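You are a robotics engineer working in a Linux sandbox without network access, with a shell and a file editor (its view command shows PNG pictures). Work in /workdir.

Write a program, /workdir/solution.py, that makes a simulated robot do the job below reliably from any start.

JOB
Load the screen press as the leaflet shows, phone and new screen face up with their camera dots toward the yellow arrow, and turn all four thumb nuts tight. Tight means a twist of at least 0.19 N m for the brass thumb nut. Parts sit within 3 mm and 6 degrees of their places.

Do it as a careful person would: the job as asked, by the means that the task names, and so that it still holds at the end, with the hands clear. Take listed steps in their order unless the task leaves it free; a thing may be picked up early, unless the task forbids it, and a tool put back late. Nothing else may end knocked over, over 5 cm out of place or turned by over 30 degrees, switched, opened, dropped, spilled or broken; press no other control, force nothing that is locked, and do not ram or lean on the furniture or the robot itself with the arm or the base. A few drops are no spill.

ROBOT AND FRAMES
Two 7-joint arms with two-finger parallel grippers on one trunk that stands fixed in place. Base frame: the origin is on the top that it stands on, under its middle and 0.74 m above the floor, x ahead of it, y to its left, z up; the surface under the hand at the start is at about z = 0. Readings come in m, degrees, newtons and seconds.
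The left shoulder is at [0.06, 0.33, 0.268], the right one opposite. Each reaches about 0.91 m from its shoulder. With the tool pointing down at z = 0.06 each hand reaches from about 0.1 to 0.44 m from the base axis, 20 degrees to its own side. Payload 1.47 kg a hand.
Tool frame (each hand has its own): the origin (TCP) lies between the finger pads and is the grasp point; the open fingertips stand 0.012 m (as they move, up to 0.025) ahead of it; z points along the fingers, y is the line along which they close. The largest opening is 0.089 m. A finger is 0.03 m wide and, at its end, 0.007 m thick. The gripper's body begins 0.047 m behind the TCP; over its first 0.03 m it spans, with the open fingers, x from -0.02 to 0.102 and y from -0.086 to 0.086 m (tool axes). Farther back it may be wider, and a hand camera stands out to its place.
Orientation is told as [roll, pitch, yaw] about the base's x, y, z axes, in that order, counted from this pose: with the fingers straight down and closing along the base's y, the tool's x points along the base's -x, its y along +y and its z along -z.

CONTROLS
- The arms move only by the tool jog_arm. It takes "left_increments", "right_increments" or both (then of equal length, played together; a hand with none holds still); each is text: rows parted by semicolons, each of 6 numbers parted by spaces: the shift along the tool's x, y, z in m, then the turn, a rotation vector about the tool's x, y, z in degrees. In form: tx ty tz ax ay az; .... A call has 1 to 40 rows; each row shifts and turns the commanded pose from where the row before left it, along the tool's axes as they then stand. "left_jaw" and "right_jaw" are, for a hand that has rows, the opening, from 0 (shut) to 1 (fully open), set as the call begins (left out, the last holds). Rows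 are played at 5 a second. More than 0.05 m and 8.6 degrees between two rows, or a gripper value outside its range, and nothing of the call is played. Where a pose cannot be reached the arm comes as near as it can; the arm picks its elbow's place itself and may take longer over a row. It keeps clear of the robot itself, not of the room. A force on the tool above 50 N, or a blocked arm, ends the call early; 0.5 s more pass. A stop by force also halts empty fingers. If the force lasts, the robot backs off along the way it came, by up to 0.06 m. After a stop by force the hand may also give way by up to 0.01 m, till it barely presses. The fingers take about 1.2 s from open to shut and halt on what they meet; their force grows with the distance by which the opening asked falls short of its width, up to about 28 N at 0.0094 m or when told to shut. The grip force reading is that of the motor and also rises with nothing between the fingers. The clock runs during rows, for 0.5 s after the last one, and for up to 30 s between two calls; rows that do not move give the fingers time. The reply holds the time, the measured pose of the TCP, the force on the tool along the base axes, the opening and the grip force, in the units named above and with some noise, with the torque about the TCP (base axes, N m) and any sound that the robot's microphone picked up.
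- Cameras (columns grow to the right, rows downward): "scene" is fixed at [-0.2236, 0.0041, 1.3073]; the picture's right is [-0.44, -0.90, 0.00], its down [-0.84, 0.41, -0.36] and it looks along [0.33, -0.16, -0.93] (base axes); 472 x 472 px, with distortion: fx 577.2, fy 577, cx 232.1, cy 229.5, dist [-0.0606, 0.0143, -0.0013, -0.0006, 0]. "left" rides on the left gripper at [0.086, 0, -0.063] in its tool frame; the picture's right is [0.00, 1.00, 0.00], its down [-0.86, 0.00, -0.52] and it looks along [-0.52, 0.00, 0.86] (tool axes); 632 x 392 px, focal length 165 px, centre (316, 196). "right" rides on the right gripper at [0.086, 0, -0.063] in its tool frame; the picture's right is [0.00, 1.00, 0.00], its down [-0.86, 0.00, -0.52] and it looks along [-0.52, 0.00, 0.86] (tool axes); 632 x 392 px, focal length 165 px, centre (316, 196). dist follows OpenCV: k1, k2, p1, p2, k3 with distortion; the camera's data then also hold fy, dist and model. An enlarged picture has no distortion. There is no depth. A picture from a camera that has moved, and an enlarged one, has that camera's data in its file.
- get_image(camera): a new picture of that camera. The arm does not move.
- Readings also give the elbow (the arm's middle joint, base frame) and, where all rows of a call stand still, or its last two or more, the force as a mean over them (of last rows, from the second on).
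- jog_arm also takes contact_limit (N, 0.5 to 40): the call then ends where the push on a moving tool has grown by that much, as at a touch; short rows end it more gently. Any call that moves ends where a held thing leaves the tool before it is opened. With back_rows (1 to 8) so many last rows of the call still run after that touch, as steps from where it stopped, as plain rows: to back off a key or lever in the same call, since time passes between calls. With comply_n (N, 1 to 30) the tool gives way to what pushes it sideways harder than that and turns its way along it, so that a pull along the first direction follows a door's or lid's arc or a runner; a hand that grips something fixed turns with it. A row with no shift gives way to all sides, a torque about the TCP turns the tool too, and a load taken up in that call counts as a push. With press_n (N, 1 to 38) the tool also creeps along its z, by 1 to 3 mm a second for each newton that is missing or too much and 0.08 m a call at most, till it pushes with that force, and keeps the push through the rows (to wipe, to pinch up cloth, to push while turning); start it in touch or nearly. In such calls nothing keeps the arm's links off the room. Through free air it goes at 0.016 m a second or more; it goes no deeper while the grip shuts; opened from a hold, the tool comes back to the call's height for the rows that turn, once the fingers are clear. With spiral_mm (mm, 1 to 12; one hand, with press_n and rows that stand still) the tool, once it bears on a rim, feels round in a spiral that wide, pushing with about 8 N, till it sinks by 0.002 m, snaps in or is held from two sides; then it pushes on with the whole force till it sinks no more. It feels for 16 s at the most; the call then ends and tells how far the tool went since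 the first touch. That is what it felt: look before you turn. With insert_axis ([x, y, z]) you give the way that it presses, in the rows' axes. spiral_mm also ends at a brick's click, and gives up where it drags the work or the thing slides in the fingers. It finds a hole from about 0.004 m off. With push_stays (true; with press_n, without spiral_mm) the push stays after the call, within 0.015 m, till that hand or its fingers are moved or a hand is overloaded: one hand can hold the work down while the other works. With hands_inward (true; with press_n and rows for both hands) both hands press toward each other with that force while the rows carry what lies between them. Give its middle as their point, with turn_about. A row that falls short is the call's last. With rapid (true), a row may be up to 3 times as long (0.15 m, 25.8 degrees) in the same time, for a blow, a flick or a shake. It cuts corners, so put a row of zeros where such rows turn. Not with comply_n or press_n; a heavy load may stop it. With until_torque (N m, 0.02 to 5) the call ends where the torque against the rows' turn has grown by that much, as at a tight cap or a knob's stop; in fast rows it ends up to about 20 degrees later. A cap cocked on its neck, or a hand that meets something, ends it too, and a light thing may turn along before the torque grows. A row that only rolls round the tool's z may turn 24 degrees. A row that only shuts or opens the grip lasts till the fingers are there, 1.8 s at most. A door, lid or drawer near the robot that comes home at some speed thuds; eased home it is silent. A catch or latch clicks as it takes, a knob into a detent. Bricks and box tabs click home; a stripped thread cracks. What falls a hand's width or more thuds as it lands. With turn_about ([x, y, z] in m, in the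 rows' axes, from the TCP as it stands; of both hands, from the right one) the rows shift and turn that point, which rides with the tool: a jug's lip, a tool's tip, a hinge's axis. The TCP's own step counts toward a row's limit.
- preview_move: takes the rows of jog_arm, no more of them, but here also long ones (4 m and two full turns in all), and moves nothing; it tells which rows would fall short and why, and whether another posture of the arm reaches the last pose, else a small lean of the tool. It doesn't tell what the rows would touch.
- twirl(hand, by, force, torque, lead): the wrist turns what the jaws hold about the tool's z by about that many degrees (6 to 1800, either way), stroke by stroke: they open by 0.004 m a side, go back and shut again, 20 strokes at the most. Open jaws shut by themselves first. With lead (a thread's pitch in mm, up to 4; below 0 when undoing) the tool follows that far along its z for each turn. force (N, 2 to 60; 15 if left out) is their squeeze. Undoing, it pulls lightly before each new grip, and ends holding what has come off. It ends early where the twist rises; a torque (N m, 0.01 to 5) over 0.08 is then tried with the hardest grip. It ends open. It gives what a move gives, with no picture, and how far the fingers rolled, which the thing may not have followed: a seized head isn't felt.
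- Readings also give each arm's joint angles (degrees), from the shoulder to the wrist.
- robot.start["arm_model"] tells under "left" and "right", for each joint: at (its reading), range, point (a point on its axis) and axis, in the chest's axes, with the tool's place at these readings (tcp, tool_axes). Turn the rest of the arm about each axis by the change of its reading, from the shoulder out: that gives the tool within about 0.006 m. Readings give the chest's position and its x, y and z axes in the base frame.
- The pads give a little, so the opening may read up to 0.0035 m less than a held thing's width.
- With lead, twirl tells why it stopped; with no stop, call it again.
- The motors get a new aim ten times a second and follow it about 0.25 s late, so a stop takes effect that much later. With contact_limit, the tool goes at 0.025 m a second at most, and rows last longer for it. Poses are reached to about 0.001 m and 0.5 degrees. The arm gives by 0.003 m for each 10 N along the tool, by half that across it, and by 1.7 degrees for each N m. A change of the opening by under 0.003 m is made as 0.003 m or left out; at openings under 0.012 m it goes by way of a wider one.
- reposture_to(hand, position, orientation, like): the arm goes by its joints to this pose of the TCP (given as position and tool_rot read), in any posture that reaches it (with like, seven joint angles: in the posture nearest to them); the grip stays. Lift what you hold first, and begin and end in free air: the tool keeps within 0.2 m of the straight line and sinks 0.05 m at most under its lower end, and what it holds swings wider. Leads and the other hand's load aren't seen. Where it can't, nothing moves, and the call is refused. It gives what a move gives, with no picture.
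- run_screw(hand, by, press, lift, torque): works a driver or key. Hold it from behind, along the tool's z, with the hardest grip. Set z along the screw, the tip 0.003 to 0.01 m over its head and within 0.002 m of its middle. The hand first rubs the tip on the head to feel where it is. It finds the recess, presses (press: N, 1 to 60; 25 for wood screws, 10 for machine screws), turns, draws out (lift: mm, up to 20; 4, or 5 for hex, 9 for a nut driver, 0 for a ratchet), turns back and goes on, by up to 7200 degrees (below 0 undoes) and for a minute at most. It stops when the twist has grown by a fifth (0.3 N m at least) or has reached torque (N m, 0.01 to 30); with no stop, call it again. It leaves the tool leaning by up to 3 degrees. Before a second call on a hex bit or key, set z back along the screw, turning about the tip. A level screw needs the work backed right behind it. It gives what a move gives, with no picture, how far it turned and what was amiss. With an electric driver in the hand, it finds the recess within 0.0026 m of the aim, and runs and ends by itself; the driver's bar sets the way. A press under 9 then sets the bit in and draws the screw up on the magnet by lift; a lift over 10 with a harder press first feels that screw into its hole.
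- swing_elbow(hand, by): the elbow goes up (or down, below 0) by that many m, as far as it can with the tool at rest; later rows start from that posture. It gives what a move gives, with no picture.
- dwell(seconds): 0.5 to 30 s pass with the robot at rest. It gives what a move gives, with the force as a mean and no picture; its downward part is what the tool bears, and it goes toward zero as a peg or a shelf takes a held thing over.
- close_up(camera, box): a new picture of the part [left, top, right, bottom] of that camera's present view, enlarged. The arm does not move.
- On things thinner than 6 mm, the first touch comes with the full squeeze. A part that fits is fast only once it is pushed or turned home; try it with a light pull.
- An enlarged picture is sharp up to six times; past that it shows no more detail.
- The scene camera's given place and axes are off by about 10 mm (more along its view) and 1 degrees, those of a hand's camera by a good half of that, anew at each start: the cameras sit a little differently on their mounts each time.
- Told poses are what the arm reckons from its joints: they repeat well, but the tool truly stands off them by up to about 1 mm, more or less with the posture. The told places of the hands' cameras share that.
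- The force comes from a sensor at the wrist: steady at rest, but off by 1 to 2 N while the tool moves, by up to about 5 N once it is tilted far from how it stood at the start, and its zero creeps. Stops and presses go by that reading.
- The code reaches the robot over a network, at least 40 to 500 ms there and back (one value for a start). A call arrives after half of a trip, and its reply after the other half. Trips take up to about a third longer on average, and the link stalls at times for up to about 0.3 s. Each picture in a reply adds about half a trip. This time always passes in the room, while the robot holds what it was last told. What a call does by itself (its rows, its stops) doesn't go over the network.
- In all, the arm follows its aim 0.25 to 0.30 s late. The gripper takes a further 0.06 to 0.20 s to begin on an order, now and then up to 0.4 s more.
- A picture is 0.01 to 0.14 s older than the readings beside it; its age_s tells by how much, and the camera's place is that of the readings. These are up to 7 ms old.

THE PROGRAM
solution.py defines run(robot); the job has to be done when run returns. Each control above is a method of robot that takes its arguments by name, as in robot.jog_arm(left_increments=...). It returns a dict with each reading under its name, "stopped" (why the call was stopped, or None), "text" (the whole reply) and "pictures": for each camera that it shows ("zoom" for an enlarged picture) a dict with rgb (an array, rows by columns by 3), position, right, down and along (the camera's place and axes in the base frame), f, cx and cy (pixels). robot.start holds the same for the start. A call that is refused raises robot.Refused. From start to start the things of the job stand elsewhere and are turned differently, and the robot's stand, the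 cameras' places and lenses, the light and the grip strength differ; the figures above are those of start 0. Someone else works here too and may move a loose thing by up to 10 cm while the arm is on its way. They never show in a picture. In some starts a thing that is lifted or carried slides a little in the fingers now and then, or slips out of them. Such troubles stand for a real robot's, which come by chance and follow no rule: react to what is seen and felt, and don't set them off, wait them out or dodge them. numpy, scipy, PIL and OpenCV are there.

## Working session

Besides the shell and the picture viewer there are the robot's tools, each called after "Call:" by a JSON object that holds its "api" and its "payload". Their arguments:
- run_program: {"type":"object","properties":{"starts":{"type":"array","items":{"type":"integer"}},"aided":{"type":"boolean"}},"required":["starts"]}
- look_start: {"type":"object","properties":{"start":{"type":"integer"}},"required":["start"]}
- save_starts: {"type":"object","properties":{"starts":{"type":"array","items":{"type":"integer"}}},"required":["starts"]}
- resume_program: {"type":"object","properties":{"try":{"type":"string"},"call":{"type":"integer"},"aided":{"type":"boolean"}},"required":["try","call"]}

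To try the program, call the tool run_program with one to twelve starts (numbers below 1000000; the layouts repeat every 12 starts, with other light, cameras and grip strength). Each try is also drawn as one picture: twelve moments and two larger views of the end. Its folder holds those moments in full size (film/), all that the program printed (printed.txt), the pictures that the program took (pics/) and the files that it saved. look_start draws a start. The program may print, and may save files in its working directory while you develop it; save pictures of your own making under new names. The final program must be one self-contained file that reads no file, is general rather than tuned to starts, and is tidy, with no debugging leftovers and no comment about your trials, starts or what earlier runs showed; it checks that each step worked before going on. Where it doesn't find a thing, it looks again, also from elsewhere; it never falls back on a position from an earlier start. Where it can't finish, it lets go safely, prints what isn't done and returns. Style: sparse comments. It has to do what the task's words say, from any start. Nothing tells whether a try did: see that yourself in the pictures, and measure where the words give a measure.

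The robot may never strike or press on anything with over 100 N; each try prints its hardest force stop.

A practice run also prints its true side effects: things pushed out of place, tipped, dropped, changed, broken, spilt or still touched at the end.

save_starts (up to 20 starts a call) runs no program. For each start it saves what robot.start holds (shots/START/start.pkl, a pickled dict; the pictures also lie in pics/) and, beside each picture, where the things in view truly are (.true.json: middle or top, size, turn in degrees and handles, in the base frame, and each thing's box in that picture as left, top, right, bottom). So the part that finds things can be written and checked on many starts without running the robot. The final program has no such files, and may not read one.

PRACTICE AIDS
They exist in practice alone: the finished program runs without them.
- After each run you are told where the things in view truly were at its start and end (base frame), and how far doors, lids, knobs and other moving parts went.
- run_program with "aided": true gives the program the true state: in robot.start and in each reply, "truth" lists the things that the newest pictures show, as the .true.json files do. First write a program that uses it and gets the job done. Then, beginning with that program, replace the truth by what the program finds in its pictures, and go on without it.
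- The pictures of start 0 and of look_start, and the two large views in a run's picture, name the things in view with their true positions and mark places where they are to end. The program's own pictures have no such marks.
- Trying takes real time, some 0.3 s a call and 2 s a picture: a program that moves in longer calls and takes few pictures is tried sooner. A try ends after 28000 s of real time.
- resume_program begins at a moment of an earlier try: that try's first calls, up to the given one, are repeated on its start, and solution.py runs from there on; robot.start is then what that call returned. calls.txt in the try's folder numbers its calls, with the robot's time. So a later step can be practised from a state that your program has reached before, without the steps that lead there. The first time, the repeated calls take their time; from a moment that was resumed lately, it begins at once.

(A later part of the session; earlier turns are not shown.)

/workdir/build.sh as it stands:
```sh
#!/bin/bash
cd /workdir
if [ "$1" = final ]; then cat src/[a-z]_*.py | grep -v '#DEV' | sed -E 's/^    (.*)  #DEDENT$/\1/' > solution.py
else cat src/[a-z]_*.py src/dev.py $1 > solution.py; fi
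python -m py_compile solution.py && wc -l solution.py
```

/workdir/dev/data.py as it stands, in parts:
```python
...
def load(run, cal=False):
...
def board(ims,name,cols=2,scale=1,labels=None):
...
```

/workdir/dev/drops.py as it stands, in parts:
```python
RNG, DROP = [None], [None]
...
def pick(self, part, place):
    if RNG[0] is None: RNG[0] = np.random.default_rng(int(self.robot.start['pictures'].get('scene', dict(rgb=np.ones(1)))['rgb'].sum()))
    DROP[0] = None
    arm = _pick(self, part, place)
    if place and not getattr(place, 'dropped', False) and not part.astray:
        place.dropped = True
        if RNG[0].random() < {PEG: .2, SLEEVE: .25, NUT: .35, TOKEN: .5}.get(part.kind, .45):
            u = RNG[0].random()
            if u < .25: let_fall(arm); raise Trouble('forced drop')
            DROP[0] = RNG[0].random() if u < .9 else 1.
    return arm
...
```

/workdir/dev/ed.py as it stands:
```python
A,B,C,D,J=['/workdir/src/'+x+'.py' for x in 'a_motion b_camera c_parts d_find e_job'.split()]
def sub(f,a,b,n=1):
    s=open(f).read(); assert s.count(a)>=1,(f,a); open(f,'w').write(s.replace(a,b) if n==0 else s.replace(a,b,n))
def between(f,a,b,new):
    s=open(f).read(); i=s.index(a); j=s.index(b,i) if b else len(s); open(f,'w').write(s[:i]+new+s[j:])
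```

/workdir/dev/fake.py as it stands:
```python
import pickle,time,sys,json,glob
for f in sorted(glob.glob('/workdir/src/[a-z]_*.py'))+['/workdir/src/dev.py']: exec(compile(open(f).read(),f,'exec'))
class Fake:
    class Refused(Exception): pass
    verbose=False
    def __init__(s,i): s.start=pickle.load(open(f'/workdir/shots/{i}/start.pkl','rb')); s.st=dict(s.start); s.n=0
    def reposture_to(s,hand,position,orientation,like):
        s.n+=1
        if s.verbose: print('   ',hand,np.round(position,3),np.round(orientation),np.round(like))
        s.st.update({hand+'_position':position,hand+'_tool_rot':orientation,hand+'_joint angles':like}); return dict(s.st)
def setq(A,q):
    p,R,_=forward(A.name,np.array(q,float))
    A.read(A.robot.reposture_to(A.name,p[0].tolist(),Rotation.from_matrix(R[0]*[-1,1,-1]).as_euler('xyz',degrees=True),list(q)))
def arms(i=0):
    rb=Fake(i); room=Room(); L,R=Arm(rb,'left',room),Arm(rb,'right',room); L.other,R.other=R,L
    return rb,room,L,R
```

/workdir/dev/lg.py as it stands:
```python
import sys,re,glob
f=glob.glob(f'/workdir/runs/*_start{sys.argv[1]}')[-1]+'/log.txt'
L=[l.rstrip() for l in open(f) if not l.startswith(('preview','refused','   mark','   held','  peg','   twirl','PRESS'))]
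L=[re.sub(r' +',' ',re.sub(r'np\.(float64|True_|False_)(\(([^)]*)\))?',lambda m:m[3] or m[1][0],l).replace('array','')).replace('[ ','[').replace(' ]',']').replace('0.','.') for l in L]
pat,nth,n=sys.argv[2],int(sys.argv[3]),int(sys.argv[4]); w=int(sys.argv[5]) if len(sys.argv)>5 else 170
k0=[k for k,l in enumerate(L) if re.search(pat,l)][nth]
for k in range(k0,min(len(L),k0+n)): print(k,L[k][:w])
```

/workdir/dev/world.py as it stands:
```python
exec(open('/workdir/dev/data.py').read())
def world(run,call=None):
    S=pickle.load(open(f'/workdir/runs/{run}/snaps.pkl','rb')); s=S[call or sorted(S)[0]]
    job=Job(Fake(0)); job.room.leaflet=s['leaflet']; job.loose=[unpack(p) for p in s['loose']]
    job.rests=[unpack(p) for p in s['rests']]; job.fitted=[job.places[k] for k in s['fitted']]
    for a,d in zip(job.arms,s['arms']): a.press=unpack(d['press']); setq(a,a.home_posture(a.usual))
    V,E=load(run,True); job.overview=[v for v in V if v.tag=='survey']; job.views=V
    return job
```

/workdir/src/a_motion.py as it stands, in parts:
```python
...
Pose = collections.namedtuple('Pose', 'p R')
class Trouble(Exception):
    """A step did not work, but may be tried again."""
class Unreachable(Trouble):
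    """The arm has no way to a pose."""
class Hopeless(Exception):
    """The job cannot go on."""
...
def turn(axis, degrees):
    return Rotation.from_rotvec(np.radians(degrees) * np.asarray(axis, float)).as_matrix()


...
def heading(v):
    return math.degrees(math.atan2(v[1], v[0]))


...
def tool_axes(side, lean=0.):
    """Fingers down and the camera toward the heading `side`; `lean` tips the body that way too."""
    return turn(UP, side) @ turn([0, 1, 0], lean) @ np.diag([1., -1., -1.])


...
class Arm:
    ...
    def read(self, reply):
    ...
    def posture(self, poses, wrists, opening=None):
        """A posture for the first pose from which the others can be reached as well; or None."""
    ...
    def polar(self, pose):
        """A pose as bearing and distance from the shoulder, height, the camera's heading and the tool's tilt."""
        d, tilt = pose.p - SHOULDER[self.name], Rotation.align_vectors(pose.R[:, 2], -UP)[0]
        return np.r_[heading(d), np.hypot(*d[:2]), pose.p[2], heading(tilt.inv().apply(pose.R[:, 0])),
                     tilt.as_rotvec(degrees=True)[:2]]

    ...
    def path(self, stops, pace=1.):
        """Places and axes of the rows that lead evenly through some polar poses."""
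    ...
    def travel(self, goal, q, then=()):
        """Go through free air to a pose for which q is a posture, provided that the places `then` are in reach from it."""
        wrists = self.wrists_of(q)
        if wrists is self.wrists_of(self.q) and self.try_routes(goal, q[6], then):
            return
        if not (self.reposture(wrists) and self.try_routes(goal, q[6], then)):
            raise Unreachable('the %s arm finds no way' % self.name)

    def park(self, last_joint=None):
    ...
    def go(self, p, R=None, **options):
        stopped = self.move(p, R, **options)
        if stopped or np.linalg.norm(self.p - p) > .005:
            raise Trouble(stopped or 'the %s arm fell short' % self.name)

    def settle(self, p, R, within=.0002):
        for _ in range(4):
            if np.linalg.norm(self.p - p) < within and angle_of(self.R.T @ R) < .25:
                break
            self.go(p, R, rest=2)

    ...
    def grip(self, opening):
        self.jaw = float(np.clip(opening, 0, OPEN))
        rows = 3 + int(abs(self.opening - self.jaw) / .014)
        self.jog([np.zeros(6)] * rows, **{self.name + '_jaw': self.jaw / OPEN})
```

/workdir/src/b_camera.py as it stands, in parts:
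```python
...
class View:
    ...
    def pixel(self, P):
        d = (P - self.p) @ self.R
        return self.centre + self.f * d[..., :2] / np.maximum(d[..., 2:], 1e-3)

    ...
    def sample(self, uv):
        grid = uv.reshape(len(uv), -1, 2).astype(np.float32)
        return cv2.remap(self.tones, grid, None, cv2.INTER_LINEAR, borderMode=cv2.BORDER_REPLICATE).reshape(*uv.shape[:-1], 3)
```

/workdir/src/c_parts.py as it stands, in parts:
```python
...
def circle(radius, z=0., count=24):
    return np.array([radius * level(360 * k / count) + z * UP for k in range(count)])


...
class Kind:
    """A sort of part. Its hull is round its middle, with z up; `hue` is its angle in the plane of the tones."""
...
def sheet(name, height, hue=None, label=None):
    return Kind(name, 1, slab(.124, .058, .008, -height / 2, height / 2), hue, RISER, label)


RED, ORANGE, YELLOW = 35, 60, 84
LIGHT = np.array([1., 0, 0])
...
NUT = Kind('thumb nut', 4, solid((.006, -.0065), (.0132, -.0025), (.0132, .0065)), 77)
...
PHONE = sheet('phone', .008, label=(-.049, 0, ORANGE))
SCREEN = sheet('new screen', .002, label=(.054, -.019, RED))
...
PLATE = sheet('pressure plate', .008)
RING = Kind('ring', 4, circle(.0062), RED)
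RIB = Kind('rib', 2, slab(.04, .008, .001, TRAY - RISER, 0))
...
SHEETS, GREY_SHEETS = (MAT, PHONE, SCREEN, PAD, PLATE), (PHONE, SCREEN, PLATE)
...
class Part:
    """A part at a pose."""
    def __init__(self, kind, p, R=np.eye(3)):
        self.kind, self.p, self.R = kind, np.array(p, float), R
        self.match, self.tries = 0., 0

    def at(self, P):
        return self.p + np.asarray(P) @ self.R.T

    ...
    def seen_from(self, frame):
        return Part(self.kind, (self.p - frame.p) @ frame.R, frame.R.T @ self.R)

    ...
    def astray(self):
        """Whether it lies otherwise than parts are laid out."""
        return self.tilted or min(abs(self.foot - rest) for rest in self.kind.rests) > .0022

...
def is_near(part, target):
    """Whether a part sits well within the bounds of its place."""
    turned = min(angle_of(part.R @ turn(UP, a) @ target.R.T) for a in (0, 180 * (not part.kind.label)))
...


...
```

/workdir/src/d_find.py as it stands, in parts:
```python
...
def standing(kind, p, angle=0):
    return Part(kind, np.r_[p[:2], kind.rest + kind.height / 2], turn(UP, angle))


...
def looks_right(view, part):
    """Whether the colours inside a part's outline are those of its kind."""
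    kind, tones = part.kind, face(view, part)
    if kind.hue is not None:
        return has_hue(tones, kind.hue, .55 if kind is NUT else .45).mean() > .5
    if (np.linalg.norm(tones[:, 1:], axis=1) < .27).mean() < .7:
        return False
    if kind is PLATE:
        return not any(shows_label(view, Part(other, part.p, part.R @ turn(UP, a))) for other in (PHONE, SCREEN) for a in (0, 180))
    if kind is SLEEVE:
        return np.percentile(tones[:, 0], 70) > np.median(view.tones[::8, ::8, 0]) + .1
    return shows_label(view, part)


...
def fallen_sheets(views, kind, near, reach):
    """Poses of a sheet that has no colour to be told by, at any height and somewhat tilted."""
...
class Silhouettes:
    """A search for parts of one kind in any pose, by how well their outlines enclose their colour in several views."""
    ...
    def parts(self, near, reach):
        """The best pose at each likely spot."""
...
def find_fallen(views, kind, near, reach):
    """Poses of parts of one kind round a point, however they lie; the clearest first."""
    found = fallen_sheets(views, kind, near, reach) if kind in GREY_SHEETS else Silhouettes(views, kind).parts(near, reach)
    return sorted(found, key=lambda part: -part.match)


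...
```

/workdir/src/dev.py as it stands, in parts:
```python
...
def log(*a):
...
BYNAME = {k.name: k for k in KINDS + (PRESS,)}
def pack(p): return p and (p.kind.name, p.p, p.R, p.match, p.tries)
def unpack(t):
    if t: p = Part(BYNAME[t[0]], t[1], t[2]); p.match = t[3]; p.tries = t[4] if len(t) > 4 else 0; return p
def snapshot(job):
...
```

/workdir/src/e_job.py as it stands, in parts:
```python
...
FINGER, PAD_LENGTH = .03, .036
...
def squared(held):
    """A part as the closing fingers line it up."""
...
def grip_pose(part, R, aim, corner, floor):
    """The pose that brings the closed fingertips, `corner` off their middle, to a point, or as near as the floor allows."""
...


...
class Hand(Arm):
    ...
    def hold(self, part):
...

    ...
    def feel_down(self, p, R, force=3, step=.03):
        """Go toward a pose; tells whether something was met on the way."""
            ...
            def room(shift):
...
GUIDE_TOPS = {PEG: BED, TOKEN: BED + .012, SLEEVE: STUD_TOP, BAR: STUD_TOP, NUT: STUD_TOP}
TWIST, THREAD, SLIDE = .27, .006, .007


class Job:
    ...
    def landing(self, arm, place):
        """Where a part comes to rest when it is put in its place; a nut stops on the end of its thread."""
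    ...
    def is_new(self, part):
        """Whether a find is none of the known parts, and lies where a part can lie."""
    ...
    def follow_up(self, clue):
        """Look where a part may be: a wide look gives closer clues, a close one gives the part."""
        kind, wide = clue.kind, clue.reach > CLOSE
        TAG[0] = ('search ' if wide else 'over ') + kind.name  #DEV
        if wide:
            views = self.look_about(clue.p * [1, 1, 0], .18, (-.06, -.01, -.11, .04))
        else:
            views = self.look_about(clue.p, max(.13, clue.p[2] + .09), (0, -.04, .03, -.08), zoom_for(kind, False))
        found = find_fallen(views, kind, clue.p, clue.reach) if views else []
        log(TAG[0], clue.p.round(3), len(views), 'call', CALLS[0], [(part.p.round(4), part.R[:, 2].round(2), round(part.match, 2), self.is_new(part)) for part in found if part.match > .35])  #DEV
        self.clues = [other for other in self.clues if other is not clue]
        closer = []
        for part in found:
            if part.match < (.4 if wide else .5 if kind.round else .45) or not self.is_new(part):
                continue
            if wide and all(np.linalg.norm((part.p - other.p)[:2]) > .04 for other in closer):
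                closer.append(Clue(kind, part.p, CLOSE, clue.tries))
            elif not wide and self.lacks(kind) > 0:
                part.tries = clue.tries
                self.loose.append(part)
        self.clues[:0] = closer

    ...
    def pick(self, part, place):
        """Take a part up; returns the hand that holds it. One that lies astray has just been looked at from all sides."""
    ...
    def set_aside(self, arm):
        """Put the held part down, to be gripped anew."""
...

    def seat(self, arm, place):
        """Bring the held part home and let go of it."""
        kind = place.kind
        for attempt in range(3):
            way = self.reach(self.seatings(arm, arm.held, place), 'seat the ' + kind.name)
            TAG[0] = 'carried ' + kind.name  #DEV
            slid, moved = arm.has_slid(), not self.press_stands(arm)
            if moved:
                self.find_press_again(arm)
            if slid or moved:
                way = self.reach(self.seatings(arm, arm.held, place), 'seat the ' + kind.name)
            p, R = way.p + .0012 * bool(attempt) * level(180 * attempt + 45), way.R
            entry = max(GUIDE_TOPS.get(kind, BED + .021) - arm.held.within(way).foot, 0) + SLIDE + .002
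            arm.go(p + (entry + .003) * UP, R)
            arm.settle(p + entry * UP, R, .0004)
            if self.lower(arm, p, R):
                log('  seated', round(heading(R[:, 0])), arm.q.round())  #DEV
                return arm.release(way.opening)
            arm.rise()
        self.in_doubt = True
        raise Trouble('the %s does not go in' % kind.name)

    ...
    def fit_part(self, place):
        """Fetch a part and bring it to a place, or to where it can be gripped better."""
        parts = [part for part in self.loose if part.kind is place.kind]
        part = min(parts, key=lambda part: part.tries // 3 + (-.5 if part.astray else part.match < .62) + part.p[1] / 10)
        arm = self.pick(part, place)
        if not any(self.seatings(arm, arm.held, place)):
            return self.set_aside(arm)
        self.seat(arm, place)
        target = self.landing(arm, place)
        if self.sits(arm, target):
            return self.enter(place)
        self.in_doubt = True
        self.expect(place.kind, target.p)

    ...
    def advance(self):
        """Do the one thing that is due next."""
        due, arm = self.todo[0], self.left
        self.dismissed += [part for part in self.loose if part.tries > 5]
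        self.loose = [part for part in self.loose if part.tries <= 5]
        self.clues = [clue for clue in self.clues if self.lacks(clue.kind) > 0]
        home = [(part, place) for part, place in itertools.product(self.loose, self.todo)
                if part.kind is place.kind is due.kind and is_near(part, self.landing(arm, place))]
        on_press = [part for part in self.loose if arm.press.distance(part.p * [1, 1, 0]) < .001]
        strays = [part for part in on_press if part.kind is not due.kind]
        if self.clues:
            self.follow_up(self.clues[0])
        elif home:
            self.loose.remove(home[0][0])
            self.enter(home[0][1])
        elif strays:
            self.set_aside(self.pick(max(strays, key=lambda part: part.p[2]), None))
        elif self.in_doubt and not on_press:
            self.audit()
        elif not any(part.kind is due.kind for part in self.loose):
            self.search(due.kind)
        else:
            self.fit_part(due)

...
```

```bash
cd /workdir && cat > /tmp/e1.py <<'EOF'
import sys; sys.path.insert(0,'/workdir/dev')
from ed import *
sub(J,'''    def seat(self, arm, place):
''','''    def turn_over(self, giver):
        """Pass the held sheet to the other hand, which takes it from its far side; returns that hand."""
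        taker, held, kind = giver.other, giver.held, giver.held.kind
        wide, toward = kind.width + .02, MEETING_HEADING + 180 * (giver is self.left)
        fingers = -held.p @ held.R[:, 0]
        aim = [fingers - math.copysign(.038, fingers), 0, kind.height / 2 + .005 * np.sign(1)]
        for R, side in itertools.product((tool_axes(toward, -70), tool_axes(toward + 180, 70)), (0, 180)):
            shown = Part(kind, MEETING, R @ held.R)
            far = shown.R @ turn([1, 0, 0], 180) @ tool_axes(side, -40)
            poses = Pose(MEETING - R @ held.p, R), grip_pose(shown, far, shown.at(aim), -FINGER / 2, 0)
            waits = [Pose(p - .09 * axes[:, 2], axes) for p, axes in poses]
            postures = [arm.posture(pair, arm.usual, wide) for arm, *pair in zip((giver, taker), waits, poses)]
            if far[2, 2] < -.2 and all(q is not None for q in postures):
                break
        else:
            raise Unreachable('the hands cannot meet')
        taker.park()
        taker.grip(wide)
        for arm, wait, q in zip((giver, taker), waits, postures):
            arm.travel(wait, q)
        log('  meeting', [(a.polar(a.pose)[3:].round(), a.q.round()) for a in (giver, taker)], aim)  #DEV
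        giver.go(*poses[0])
        if not taker.feel_down(*poses[1], 5):
            taker.settle(*poses[1], .0005)
            taker.grip(kind.width - .0095)
        log('  passing', ((taker.p - poses[1].p) * 1e3).round(1), taker.opening, taker.force, giver.force)  #DEV
        passed = abs(taker.opening - kind.width + .001) < .003
        (giver if passed else taker).grip(wide)
        if passed:
            taker.hold(Part(kind, MEETING, shown.R @ turn([1, 0, 0], 180)).seen_from(poses[1]))
            giver.hold(None)
        for arm, wait in zip((giver, taker), waits):
            arm.go(*wait)
        if not passed:
            raise Trouble('the other hand does not get the %s' % kind.name)
        return taker

    def seat(self, arm, place):
''')
sub(J,"aim = [fingers - math.copysign(.038, fingers), 0, kind.height / 2 + .005 * np.sign(1)]","aim = [fingers - math.copysign(.038, fingers), 0, kind.height / 2 + .005]")
sub(J,"TWIST, THREAD, SLIDE = .27, .006, .007\n","TWIST, THREAD, SLIDE = .27, .006, .007\nMEETING, MEETING_HEADING = np.array([.29, -.15, .2]), 105\n")
EOF
python /tmp/e1.py
cat > dev/flip.py <<'EOF'

_run = run
def advance(self):
    if not hasattr(self, 'flips'):
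        self.flips = [SCREEN, PHONE]
    if self.clues and hasattr(self, 'looked'):
        self.follow_up(self.clues[0]); self.clues = []; return
    if not self.flips: raise Hopeless('done')
    kind = self.flips.pop()
    part = [p for p in self.loose if p.kind is kind][0]
    self.looked = 1
    self.set_aside(self.turn_over(self.pick(part, None)))
Job.advance = advance
EOF
./build.sh dev/flip.py
cat > /tmp/t.py <<'EOF'
exec(open('/workdir/dev/world.py').read())
job=world('037_start88')
print(job.room.leaflet)
for giver in job.arms:
  for lean in (0,9,-9,20,-30):
    for sh in (0,.024,-.024):
        kind=PHONE; taker=giver.other
        part=standing(kind,np.array([.3,0,0]))
        held=squared(part.seen_from(grip_pose(part,tool_axes(0,lean),part.at([sh,0,-.003]),0,0)))
        giver.hold(held); taker.hold(None)
        wide, toward = kind.width + .02, MEETING_HEADING + 180 * (giver is job.left)
        fingers = -held.p @ held.R[:, 0]
        aim = [fingers - math.copysign(.038, fingers), 0, kind.height / 2 + .005]
        out=[]
        for R, side in itertools.product((tool_axes(toward, -70), tool_axes(toward + 180, 70)), (0, 180)):
            shown = Part(kind, MEETING, R @ held.R)
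            far = shown.R @ turn([1, 0, 0], 180) @ tool_axes(side, -40)
            poses = Pose(MEETING - R @ held.p, R), grip_pose(shown, far, shown.at(aim), -FINGER / 2, 0)
            waits = [Pose(p - .09 * axes[:, 2], axes) for p, axes in poses]
            postures = [arm.posture(pair, arm.usual, wide) for arm, *pair in zip((giver, taker), waits, poses)]
            out.append((round(far[2,2],2),*[int(q is not None) for q in postures]))
        print(giver.name,lean,sh,out)
EOF
python /tmp/t.py 2>&1 | sed 's/np.float64//g'
```

```text
2112 solution.py
(array([ 0.4379, -0.1854,  0.    ]), -0.3499983397372116, 0.215)
left 0 0 [((0.87), 1, 0), ((-0.34), 1, 1), ((-0.34), 1, 1), ((0.87), 1, 0)]
left 0 0.024 [((0.87), 1, 0), ((-0.34), 1, 1), ((-0.34), 1, 1), ((0.87), 1, 0)]
left 0 -0.024 [((0.87), 1, 0), ((-0.34), 1, 1), ((-0.34), 1, 1), ((0.87), 1, 0)]
left 9 0 [((0.78), 1, 0), ((-0.48), 1, 1), ((-0.19), 1, 1), ((0.93), 1, 0)]
left 9 0.024 [((0.78), 1, 0), ((-0.48), 1, 1), ((-0.19), 1, 1), ((0.93), 1, 0)]
left 9 -0.024 [((0.78), 1, 0), ((-0.48), 1, 1), ((-0.19), 1, 1), ((0.93), 1, 0)]
left -9 0 [((0.93), 1, 0), ((-0.19), 1, 1), ((-0.48), 1, 1), ((0.78), 1, 0)]
left -9 0.024 [((0.93), 1, 0), ((-0.19), 1, 1), ((-0.48), 1, 1), ((0.78), 1, 0)]
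left -9 -0.024 [((0.93), 1, 0), ((-0.19), 1, 1), ((-0.48), 1, 1), ((0.78), 1, 0)]
left 20 0 [((0.64), 1, 0), ((-0.64), 1, 1), ((0.0), 1, 0), ((0.98), 1, 0)]
left 20 0.024 [((0.64), 1, 0), ((-0.64), 1, 1), ((0.0), 1, 0), ((0.98), 1, 0)]
left 20 -0.024 [((0.64), 1, 0), ((-0.64), 1, 1), ((0.0), 1, 0), ((0.98), 1, 0)]
left -30 0 [((1.0), 1, 0), ((0.17), 1, 1), ((-0.77), 1, 1), ((0.5), 1, 0)]
left -30 0.024 [((1.0), 1, 0), ((0.17), 1, 0), ((-0.77), 1, 1), ((0.5), 1, 0)]
left -30 -0.024 [((1.0), 1, 0), ((0.17), 1, 0), ((-0.77), 1, 1), ((0.5), 1, 0)]
right 0 0 [((0.87), 1, 0), ((-0.34), 1, 1), ((-0.34), 1, 1), ((0.87), 1, 0)]
right 0 0.024 [((0.87), 1, 0), ((-0.34), 1, 1), ((-0.34), 1, 1), ((0.87), 1, 0)]
right 0 -0.024 [((0.87), 1, 0), ((-0.34), 1, 1), ((-0.34), 1, 1), ((0.87), 1, 0)]
right 9 0 [((0.78), 1, 0), ((-0.48), 1, 1), ((-0.19), 1, 1), ((0.93), 1, 0)]
right 9 0.024 [((0.78), 1, 0), ((-0.48), 1, 1), ((-0.19), 1, 1), ((0.93), 1, 0)]
right 9 -0.024 [((0.78), 1, 0), ((-0.48), 1, 1), ((-0.19), 1, 1), ((0.93), 1, 0)]
right -9 0 [((0.93), 1, 0), ((-0.19), 1, 1), ((-0.48), 1, 1), ((0.78), 1, 0)]
right -9 0.024 [((0.93), 1, 0), ((-0.19), 1, 1), ((-0.48), 1, 1), ((0.78), 1, 0)]
right -9 -0.024 [((0.93), 1, 0), ((-0.19), 1, 1), ((-0.48), 1, 1), ((0.78), 1, 0)]
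right 20 0 [((0.64), 1, 0), ((-0.64), 1, 1), ((-0.0), 1, 1), ((0.98), 1, 0)]
right 20 0.024 [((0.64), 1, 0), ((-0.64), 1, 1), ((-0.0), 1, 1), ((0.98), 1, 0)]
right 20 -0.024 [((0.64), 1, 0), ((-0.64), 1, 1), ((-0.0), 1, 1), ((0.98), 1, 0)]
right -30 0 [((1.0), 1, 0), ((0.17), 1, 0), ((-0.77), 1, 1), ((0.5), 1, 0)]
right -30 0.024 [((1.0), 1, 0), ((0.17), 1, 0), ((-0.77), 1, 1), ((0.5), 1, 0)]
right -30 -0.024 [((1.0), 1, 0), ((0.17), 1, 0), ((-0.77), 1, 1), ((0.5), 1, 0)]
```

Call:
{"api": "run_program", "payload": {"starts": [83], "aided": true}}

```text
start 83: the program ran to its end; ended at 334 s after 210 calls; force stops 0; side effects: none; picture: runs/038_start83/film.png
truly, at the start (base frame, m): blue bed mat middle [0.177, -0.055, 0.015], turned -90.0 degrees; purple phone body middle [0.177, 0.035, 0.017], turned -90.0 degrees; new glass screen middle [0.192, -0.302, 0.014], turned -90.0 degrees; yellow cushion pad middle [0.192, -0.392, 0.015], turned -90.0 degrees; silver pressure plate middle [0.192, -0.482, 0.017], turned -90.0 degrees; red stop peg middle [0.396, -0.201, 0.016], turned -71.0 degrees; white spacer sleeve middle [0.368, -0.135, 0.012], turned -15.0 degrees; red stop peg middle [0.401, 0.182, 0.016], turned 76.0 degrees; white spacer sleeve middle [0.271, 0.162, 0.012], turned -125.0 degrees; red stop peg middle [0.175, 0.109, 0.016], turned -71.0 degrees; white spacer sleeve middle [0.219, 0.148, 0.012], turned -3.0 degrees; red stop peg middle [0.396, -0.01, 0.016], turned 108.0 degrees; white spacer sleeve middle [0.366, -0.199, 0.012], turned 76.0 degrees; green cross bar middle [0.35, -0.328, 0.017], turned -89.0 degrees; green cross bar middle [0.392, -0.327, 0.017], turned -89.0 degrees; orange job token middle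 [0.124, 0.167, 0.016], turned -76.0 degrees
truly, at the end (base frame, m): 
Stopped: done. Not done: 4 x red peg, 1 x bed mat, 1 x phone, 1 x new screen, 1 x cushion pad, 1 x pressure plate, 4 x white sleeve, 2 x cross bar, 4 x thumb nut, 1 x job token.
Counter()
```

```bash
cd /workdir && python dev/lg.py 83 '^survey' 0 60 220; cat dev/data.py | head -60; cat dev/show.py
```

```text
4 survey {}
5 phone [.178 .034 .016] [. . 1.] .95 try 1 call 86
6  seen left [.178 .0338 .0166] [.5 .2 .3] .89 2 1
7  near [-. -. -.] [.4 -.1 .4] .93 [.1 -. -.] .89 [62. -8. 6. 16. 2. 29. 67.]
8  meeting [(([-75., -68., -18.]), ([118., -15., -74., 17., -28., -51., -6.])), (([-75., 67., 18.]), ([96., -9., -86., 128., 158., -64., -76.]))] [-.038, 0, .009000000000000001]
9  passing [.5 -.4 -.3] .058 [-3. 1.71 .07] [-.1 .3 -.6]
10  aside right [.3 -.58 .009] [-. -. 1.] [-18. . 4.] [.5 -.1 .1] [-1.4 -.8 -.9] call 142
11 over phone [.3 -.58 .009] 3 call 153 []
12 new screen [.191 -.302 .014] [. . 1.] .89 try 1 call 153
13  seen right [.1914 -.3023 .0137] [. . .1] .85 2 0
14  near [-. . .] [-.3 -.2 -.1] .89 [-.1 -.1 -.] .84 [96. -44. -59. 174. 126. -47. -91.]
15  meeting [(([105., 68., 18.]), ([96., -89., -79., 125., 162., -68., 108.])), (([105., -67., -18.]), ([15., -77., -87., 168., 22., -61., 93.]))] [-.038, 0, .006]
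16  passing [.1 -.1 -.3] .058 [-.84 .34 .15] [-2.4 2.5 -.1]
17  aside left [.178 .034 .014] [-. -. 1.] [179. . 4.] [.7 -.8 .1] [.1 .3 .7] call 197
18 over new screen [.178 .034 .014] 3 call 208 []
exec(open('/workdir/dev/fake.py').read())
from PIL import Image
def keep(v): pass
def load(run, cal=False):
    d=glob.glob(f'/workdir/runs/{run}')[0] if glob.glob(f'/workdir/runs/{run}') else glob.glob(f'/workdir/runs/*_start{run}')[-1]
    K=pickle.load(open(d+'/views.pkl','rb'))
    eyes={n:types.SimpleNamespace(offset=np.zeros(6),gains=np.ones(3,np.float32),arm=types.SimpleNamespace(name=n),axes=None,place=None) for n in ('left','right')}
    V=[]
    for k in K:
        e=eyes[k['arm']]; e.arm.p,e.arm.R,e.arm.opening=k['tool']
        if cal: e.offset=K[[i for i,j in enumerate(K) if j['arm']==k['arm']][-1]]['offset']
        p,R=k['told']; e.axes=e.arm.R.T@R; e.place=(p-e.arm.p)@e.arm.R
        v=View(dict(rgb=cv2.imdecode(np.frombuffer(k['rgb'],np.uint8),1),f=k['f'],cx=k['centre'][0]+.5,cy=k['centre'][1]+.5,position=p,right=R[:,0],down=R[:,1],along=R[:,2]),e)
        v.call,v.held=k['call'],k.get('held'); v.tag,v.truth,v.n,v.arm,v.q=k['tag'],k['truth'],k['n'],k['arm'],k['q']; V.append(v)
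    for n in eyes:
        S=[v for v in V if v.arm==n and v.tag=="survey"]
        if S: balance(eyes[n],S[:4])
    return V,eyes
def board(ims,name,cols=2,scale=1,labels=None):
    ims=[np.ascontiguousarray(np.clip(i,0,255).astype(np.uint8)) for i in ims]
    ims=[cv2.cvtColor(i,cv2.COLOR_GRAY2RGB) if i.ndim==2 else i for i in ims]
    if scale!=1: ims=[cv2.resize(i,None,fx=scale,fy=scale,interpolation=cv2.INTER_AREA if scale<1 else cv2.INTER_CUBIC) for i in ims]
    h=max(i.shape[0] for i in ims); w=max(i.shape[1] for i in ims)
    W=np.zeros((h*((len(ims)+cols-1)//cols),w*cols,3),np.uint8)
    for k,i in enumerate(ims):
        if labels: cv2.putText(i,str(labels[k]),(3,12),0,.4,(255,255,0),1)
        W[h*(k//cols):h*(k//cols)+i.shape[0],w*(k%cols):w*(k%cols)+i.shape[1]]=i
    Image.fromarray(W).save('/workdir/v/'+name+'.png')
def overlay(v,part,margin=.006,size=200,cols=((0,255,0),)):
    parts=part if isinstance(part,list) else [part]
    uv=v.pixel(parts[0].at(parts[0].kind.hull)); c=(uv.min(0)+uv.max(0))/2; r=np.ptp(uv,axis=0).max()/2+margin/v.grain(parts[0].p); k=size/2/r
    M=np.array([[k,0,size/2-k*c[0]],[0,k,size/2-k*c[1]]]); im=cv2.warpAffine(v.rgb,M,(size,size),flags=cv2.INTER_CUBIC)
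    im=(255*(im/255.)**.7).astype(np.uint8)
    for part,col in zip(parts,cols):
        for P,t in part.edges():
            pts,_=outline(v,part.at(P),48)
            for q in v.pixel(pts)@M[:,:2].T+M[:,2]: cv2.circle(im,tuple((q*16).astype(int)),10,col,-1,cv2.LINE_AA,4)
    return im
def loadc(s):
    V,eyes=load(f'01[23]_start{s}'); C=pickle.load(open('/workdir/dev/cal.pkl','rb'))
    for n in eyes: eyes[n].offset=C[s,n][0]
    for v in V: v.correct()
    return V,{n:Part(PRESS,*C[s,n][1:]) for n in eyes}
BY={'mat':MAT,'body':PHONE,'screen':SCREEN,'pad':PAD,'plate':PLATE,'bar':BAR,'peg':PEG,'sleeve':SLEEVE,'nut':NUT,'token':TOKEN}
def true_part(t):
    k=BY[t['name'].split()[-1]]
    return Part(k,np.r_[t['centre'][:2],t['foot_top_z'][0]+k.height/2],turn(UP,t['yaw']+90*(t['size'][1]>.1)))
def ortho(v,part,z,hx,hy,cell):
    X,Y=np.meshgrid(np.arange(-hx,hx,cell),np.arange(hy,-hy,-cell)); uv=v.pixel(part.at(np.dstack([X,Y,0*X+z]))).astype(np.float32)
    return cv2.remap(v.rgb,uv,None,cv2.INTER_CUBIC)
def visits(V):
    for a,b in zip(V,V[1:]):
        if a.tag.startswith('hover') and b.tag.startswith('near'):
            T=[t for t in a.truth if t['name']==a.tag[6:]]
            t=min(T,key=lambda t:np.linalg.norm(t['centre']-a.tool[0]),default=None)
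            if t and np.linalg.norm((t['centre']-a.tool[0])[:2])<.004: yield a,b,true_part(t)
import re
def presses(run):
    out={}
    for l in open(f'/workdir/runs/{run}/log.txt'):
exec(open('dev/data.py').read())
ims=[];lab=[]
for spec in sys.argv[2:]:
    run,calls=spec.split(':'); V,E=load(run,True)
    for c in calls.split(','):
        v=min(V,key=lambda v:abs(v.call-int(c))); ims.append(255*(v.rgb/255.)**.7); lab.append(f'{run[-2:]} {v.call} {v.tag}')
board(ims,'a',int(sys.argv[1]),2/int(sys.argv[1]),lab)
```

View /workdir/runs/038_start83/film.png

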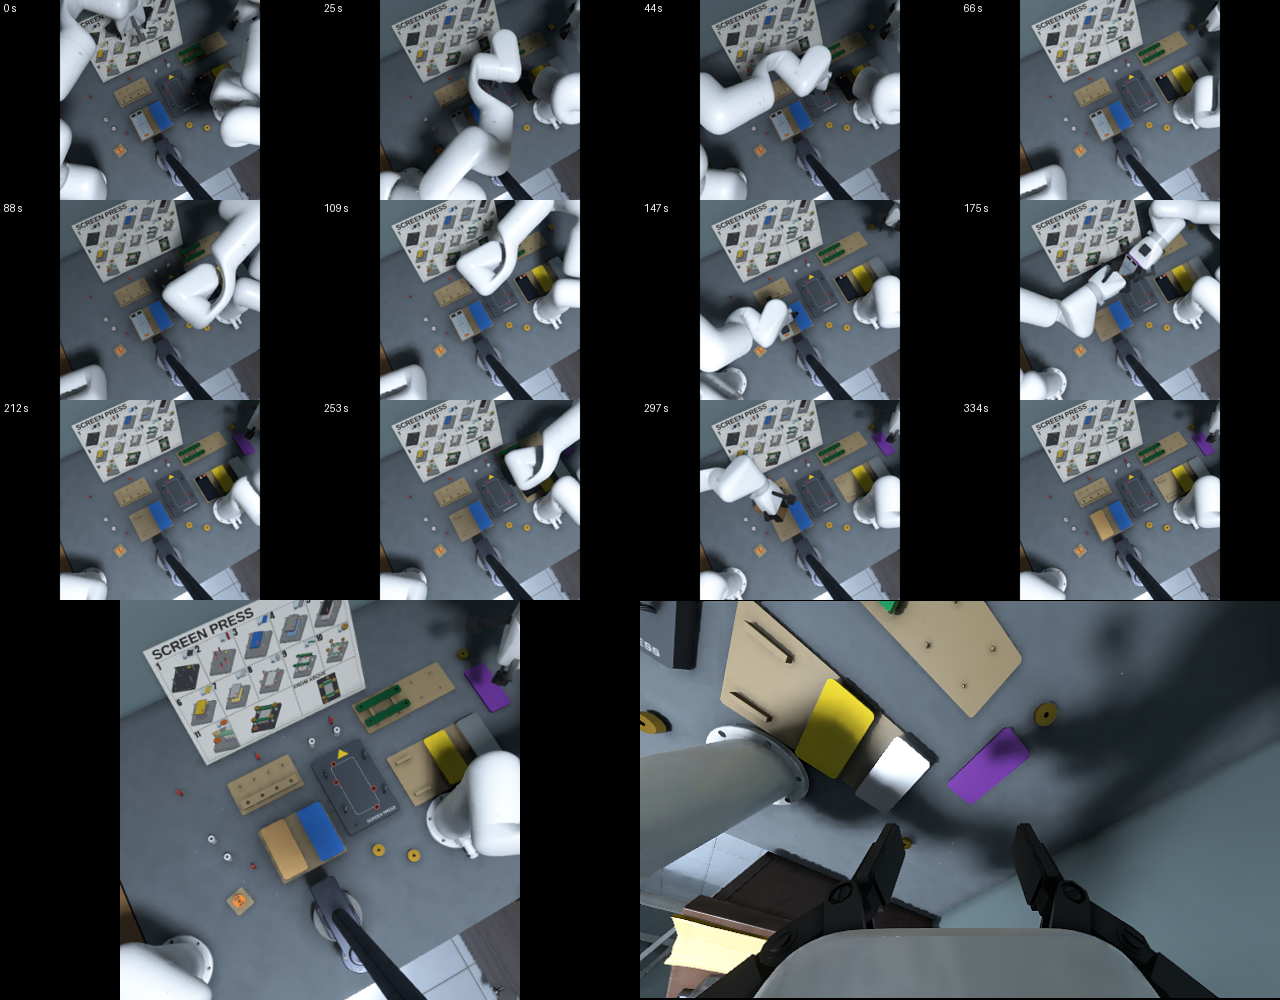

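```bash
cd /workdir && cat > dev/t48.py <<'EOF'
exec(open('dev/data.py').read())
V,E=load('038_start83',True)
ims=[]
for v in V:
    if v.tag.startswith('over'):
        p=np.array([.3,-.58,.008]) if 'phone' in v.tag else np.array([.178,.034,.015])
        def st(P):
            t=v.sample(v.pixel(P)); return (np.median(t[:,0]).round(2), np.percentile(np.degrees(np.arctan2(t[:,2],t[:,1])),[10,50,90]).round(), np.percentile(np.linalg.norm(t[:,1:],axis=1),[10,50,90]).round(2))
        print(v.tag, st(p+np.r_[circle(.01),circle(.02)]), 'tray', st(np.array([.32,-.03,.005])+circle(.006)) if 'screen' in v.tag else '')
        ims.append(v.rgb)
board(ims,'a',3,.66)
EOF
python dev/t48.py | sed 's/array//g;s/np.float32//g'
```

```text
over phone ((4.36), ([-39., -38., -37.]), ([0.63, 0.69, 0.74])) tray 
over phone ((4.55), ([-38., -37., -36.]), ([0.77, 0.81, 0.84])) tray 
over phone ((4.87), ([-35., -34., -33.]), ([0.6 , 0.7 , 0.75])) tray 
over new screen ((5.53), ([65., 68., 72.]), ([0.24, 0.27, 0.33])) tray ((4.61), ([-97., -38.,  27.]), ([0.01, 0.01, 0.02]))
over new screen ((4.8), ([64., 65., 67.]), ([0.63, 0.66, 0.67])) tray ((3.32), ([-105.,   31.,   62.]), ([0.03, 0.06, 0.08]))
over new screen ((4.77), ([64., 64., 65.]), ([0.64, 0.67, 0.68])) tray ((5.01), ([65., 66., 66.]), ([0.45, 0.46, 0.47]))
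```

View /workdir/v/a.png

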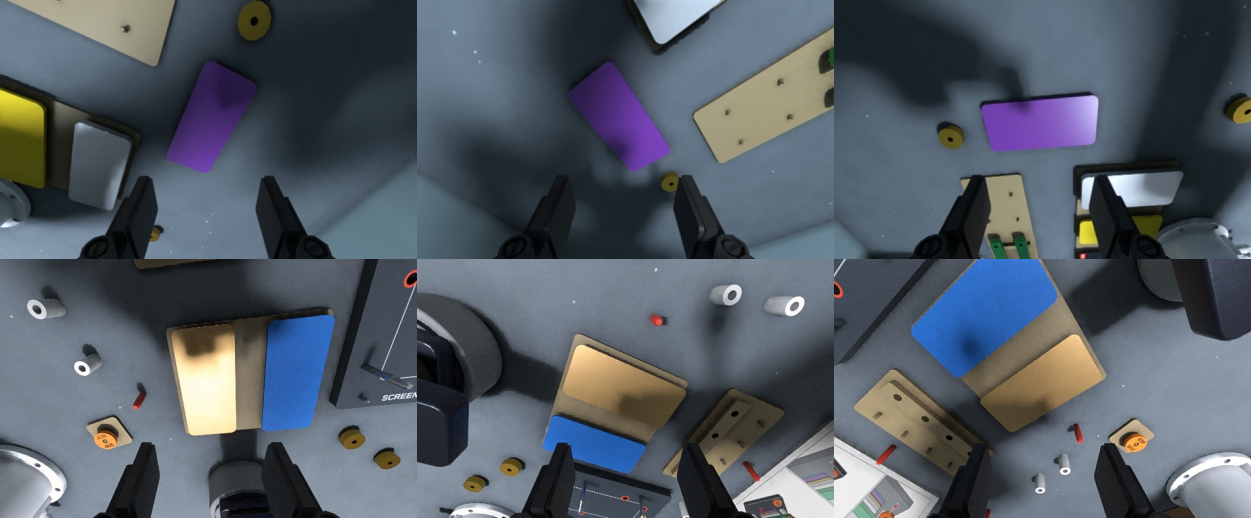

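```bash
cd /workdir && cat > /tmp/e2.py <<'EOF'
import sys; sys.path.insert(0,'/workdir/dev')
from ed import *
sub(C,"RING = Kind(","BACKS = {PHONE: sheet('back of the phone', PHONE.height, PURPLE), SCREEN: sheet('back of the screen', SCREEN.height, TAN)}\nBACKS[SCREEN].tint = None\nRING = Kind(")
sub(C,"RED, ORANGE, YELLOW = 35, 60, 84","PURPLE, RED, ORANGE, TAN, YELLOW = -37, 35, 60, 65, 84")
sub(C,"self.match, self.tries = 0., 0","self.match, self.tries, self.face_down = 0., 0, False")
sub(C,"return self.tilted or min(","return self.tilted or self.face_down or min(")
sub(D,".55 if kind is NUT else .45",".55 if kind in (NUT, BACKS[SCREEN]) else .45")
between(D,"    found = fallen_sheets(views, kind, near, reach) if kind in GREY_SHEETS","    return sorted(found","""    by_edges = kind in (*GREY_SHEETS, BACKS[SCREEN])
    found = list(fallen_sheets(views, kind, near, reach) if by_edges else Silhouettes(views, kind).parts(near, reach))
    if kind in BACKS and all(part.match < .6 for part in found):
        for back in find_fallen(views, BACKS[kind], near, reach):
            back.kind, back.face_down = kind, True
            found.append(back)
""")
sub(J,"""        arm = self.pick(part, place)
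        if not any(self.seatings""","""        arm = self.pick(part, None if part.face_down else place)
        if part.face_down:
            return self.set_aside(self.turn_over(arm) if abs(arm.held.R[1, 2]) < .2 else arm)
        if not any(self.seatings""")
sub(J,"if part.kind is place.kind is due.kind and is_near(part, self.landing(arm, place))]","if part.kind is place.kind is due.kind and not part.face_down and is_near(part, self.landing(arm, place))]")
sub(J,"round(part.match, 2), self.is_new(part)) for part","round(part.match, 2), self.is_new(part), 'DOWN' * part.face_down) for part")
sub('/workdir/src/dev.py',"p.match, p.tries)","p.match, p.tries, p.face_down)")
sub('/workdir/src/dev.py',"else 0; return p","else 0; p.face_down = len(t) > 5 and t[5]; return p")
EOF
python /tmp/e2.py; ./build.sh; cat dev/sheets.py | head -40
cat > dev/t49.py <<'EOF'
exec(open('dev/data.py').read())
import time
V,E=load('038_start83',True)
for kind,p in ((PHONE,[.3,-.58,.008]),(SCREEN,[.178,.034,.015])):
    vs=[v for v in V if v.tag=='over '+kind.name]; t=time.time()
    print(kind.name,[(f.p.round(4),round(heading(f.R[:,0]),1),f.R[:,2].round(2),round(f.match,2),f.face_down) for f in find_fallen(vs,kind,np.array(p),.16)],time.time()-t)
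    print([(t['centre'],t['yaw']) for t in vs[0].truth if kind.name.split()[-1] in t['name']])
# false backs in survey views of other starts
for s in range(83,95):
    V,E=load(f'037_start{s}',True)
    for arm in ('left','right'):
        vs=[v for v in V if v.tag=='survey' and v.arm==arm][-3:]
        for k in BACKS.values():
            f=[(f.p.round(3),round(f.match,2)) for f in find_fallen(vs,k,np.array([.25,-.2,0]),.4) if f.match>.3]
            if f: print(s,arm,k.name,f)
EOF
python dev/t49.py | sed 's/array//g;s/np.float64//g'
```

```text
2108 solution.py
exec(open('/workdir/dev/data.py').read())
NAMES={k.name:k for k in KINDS}
def sheets():
    D=pickle.load(open('/workdir/dev/sheets.pkl','rb'))
    for d in D:
        vs=[]
        for k in d['views']:
            v=View.__new__(View); v.__dict__.update(k); v.eye=types.SimpleNamespace(gains=k['gains']); vs.append(v)
        d['views']=vs; d['kind']=NAMES[d['kind']]; d['p']=np.array(d['t']['centre'])
    return D
phone [(([ 0.2986, -0.5805,  0.004 ]), 179.7, ([0., 0., 1.]), (0.75), True), (([ 0.3106, -0.5806,  0.004 ]), 179.7, ([0., 0., 1.]), (0.51), True), (([ 0.2773, -0.5805,  0.004 ]), 179.9, ([0., 0., 1.]), (0.43), True), (([ 0.2775, -0.5805,  0.004 ]), 179.9, ([0., 0., 1.]), (0.43), True), (([ 0.3295, -0.5807,  0.004 ]), 179.8, ([0., 0., 1.]), (0.4), True)] 7.53125786781311
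[]
new screen [(([0.1796, 0.0323, 0.0144]), 179.3, ([0., 0., 1.]), (0.9), True), (([0.1796, 0.0323, 0.0144]), 179.3, ([0., 0., 1.]), (0.9), True), (([0.1796, 0.0323, 0.0144]), -0.7, ([0., 0., 1.]), (0.9), True), (([0.1753, 0.0323, 0.0144]), -0.6, ([0., 0., 1.]), (0.68), True), (([0.199 , 0.032 , 0.0144]), -0.7, ([0., 0., 1.]), (0.51), True), (([0.2117, 0.0318, 0.0145]), -0.8, ([0., 0., 1.]), (0.49), True), (([0.2186, 0.0318, 0.0146]), -0.7, ([0., 0., 1.]), (0.49), True), (([0.2027, 0.032 , 0.0146]), 179.2, ([0., 0., 1.]), (0.49), True), (([0.2186, 0.0318, 0.0146]), -0.7, ([0., 0., 1.]), (0.49), True), (([0.2231, 0.0318, 0.0147]), -0.5, ([0., 0., 1.]), (0.44), True), (([0.1793, 0.0027, 0.013 ]), 179.7, ([0., 0., 1.]), (0.44), True), (([0.1414, 0.0051, 0.0048]), 89.7, ([0., 0., 1.]), (0.38), True), (([ 0.1955, -0.0173,  0.0396]), 90.0, ([ 0.01, -0.05,  1.  ]), (0.31), True), (([0.1467, 0.0005, 0.0252]), 89.2, ([-0.  ,  0.19,  0.98]), (0.31), True)] 13.692745923995972
[]
```

```bash
cd /workdir && python - <<'EOF'
import sys; sys.path.insert(0,'/workdir/dev')
from ed import *
sub('/workdir/dev/drops.py',"""        place.dropped = True
""","""        place.dropped = True
        if part.kind in BACKS and RNG[0].random() < .15:
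            log('FLIP', part.kind.name); self.set_aside(self.turn_over(arm)); raise Trouble('forced flip')
""")
EOF
./build.sh dev/drops.py
```

```text
2158 solution.py
```

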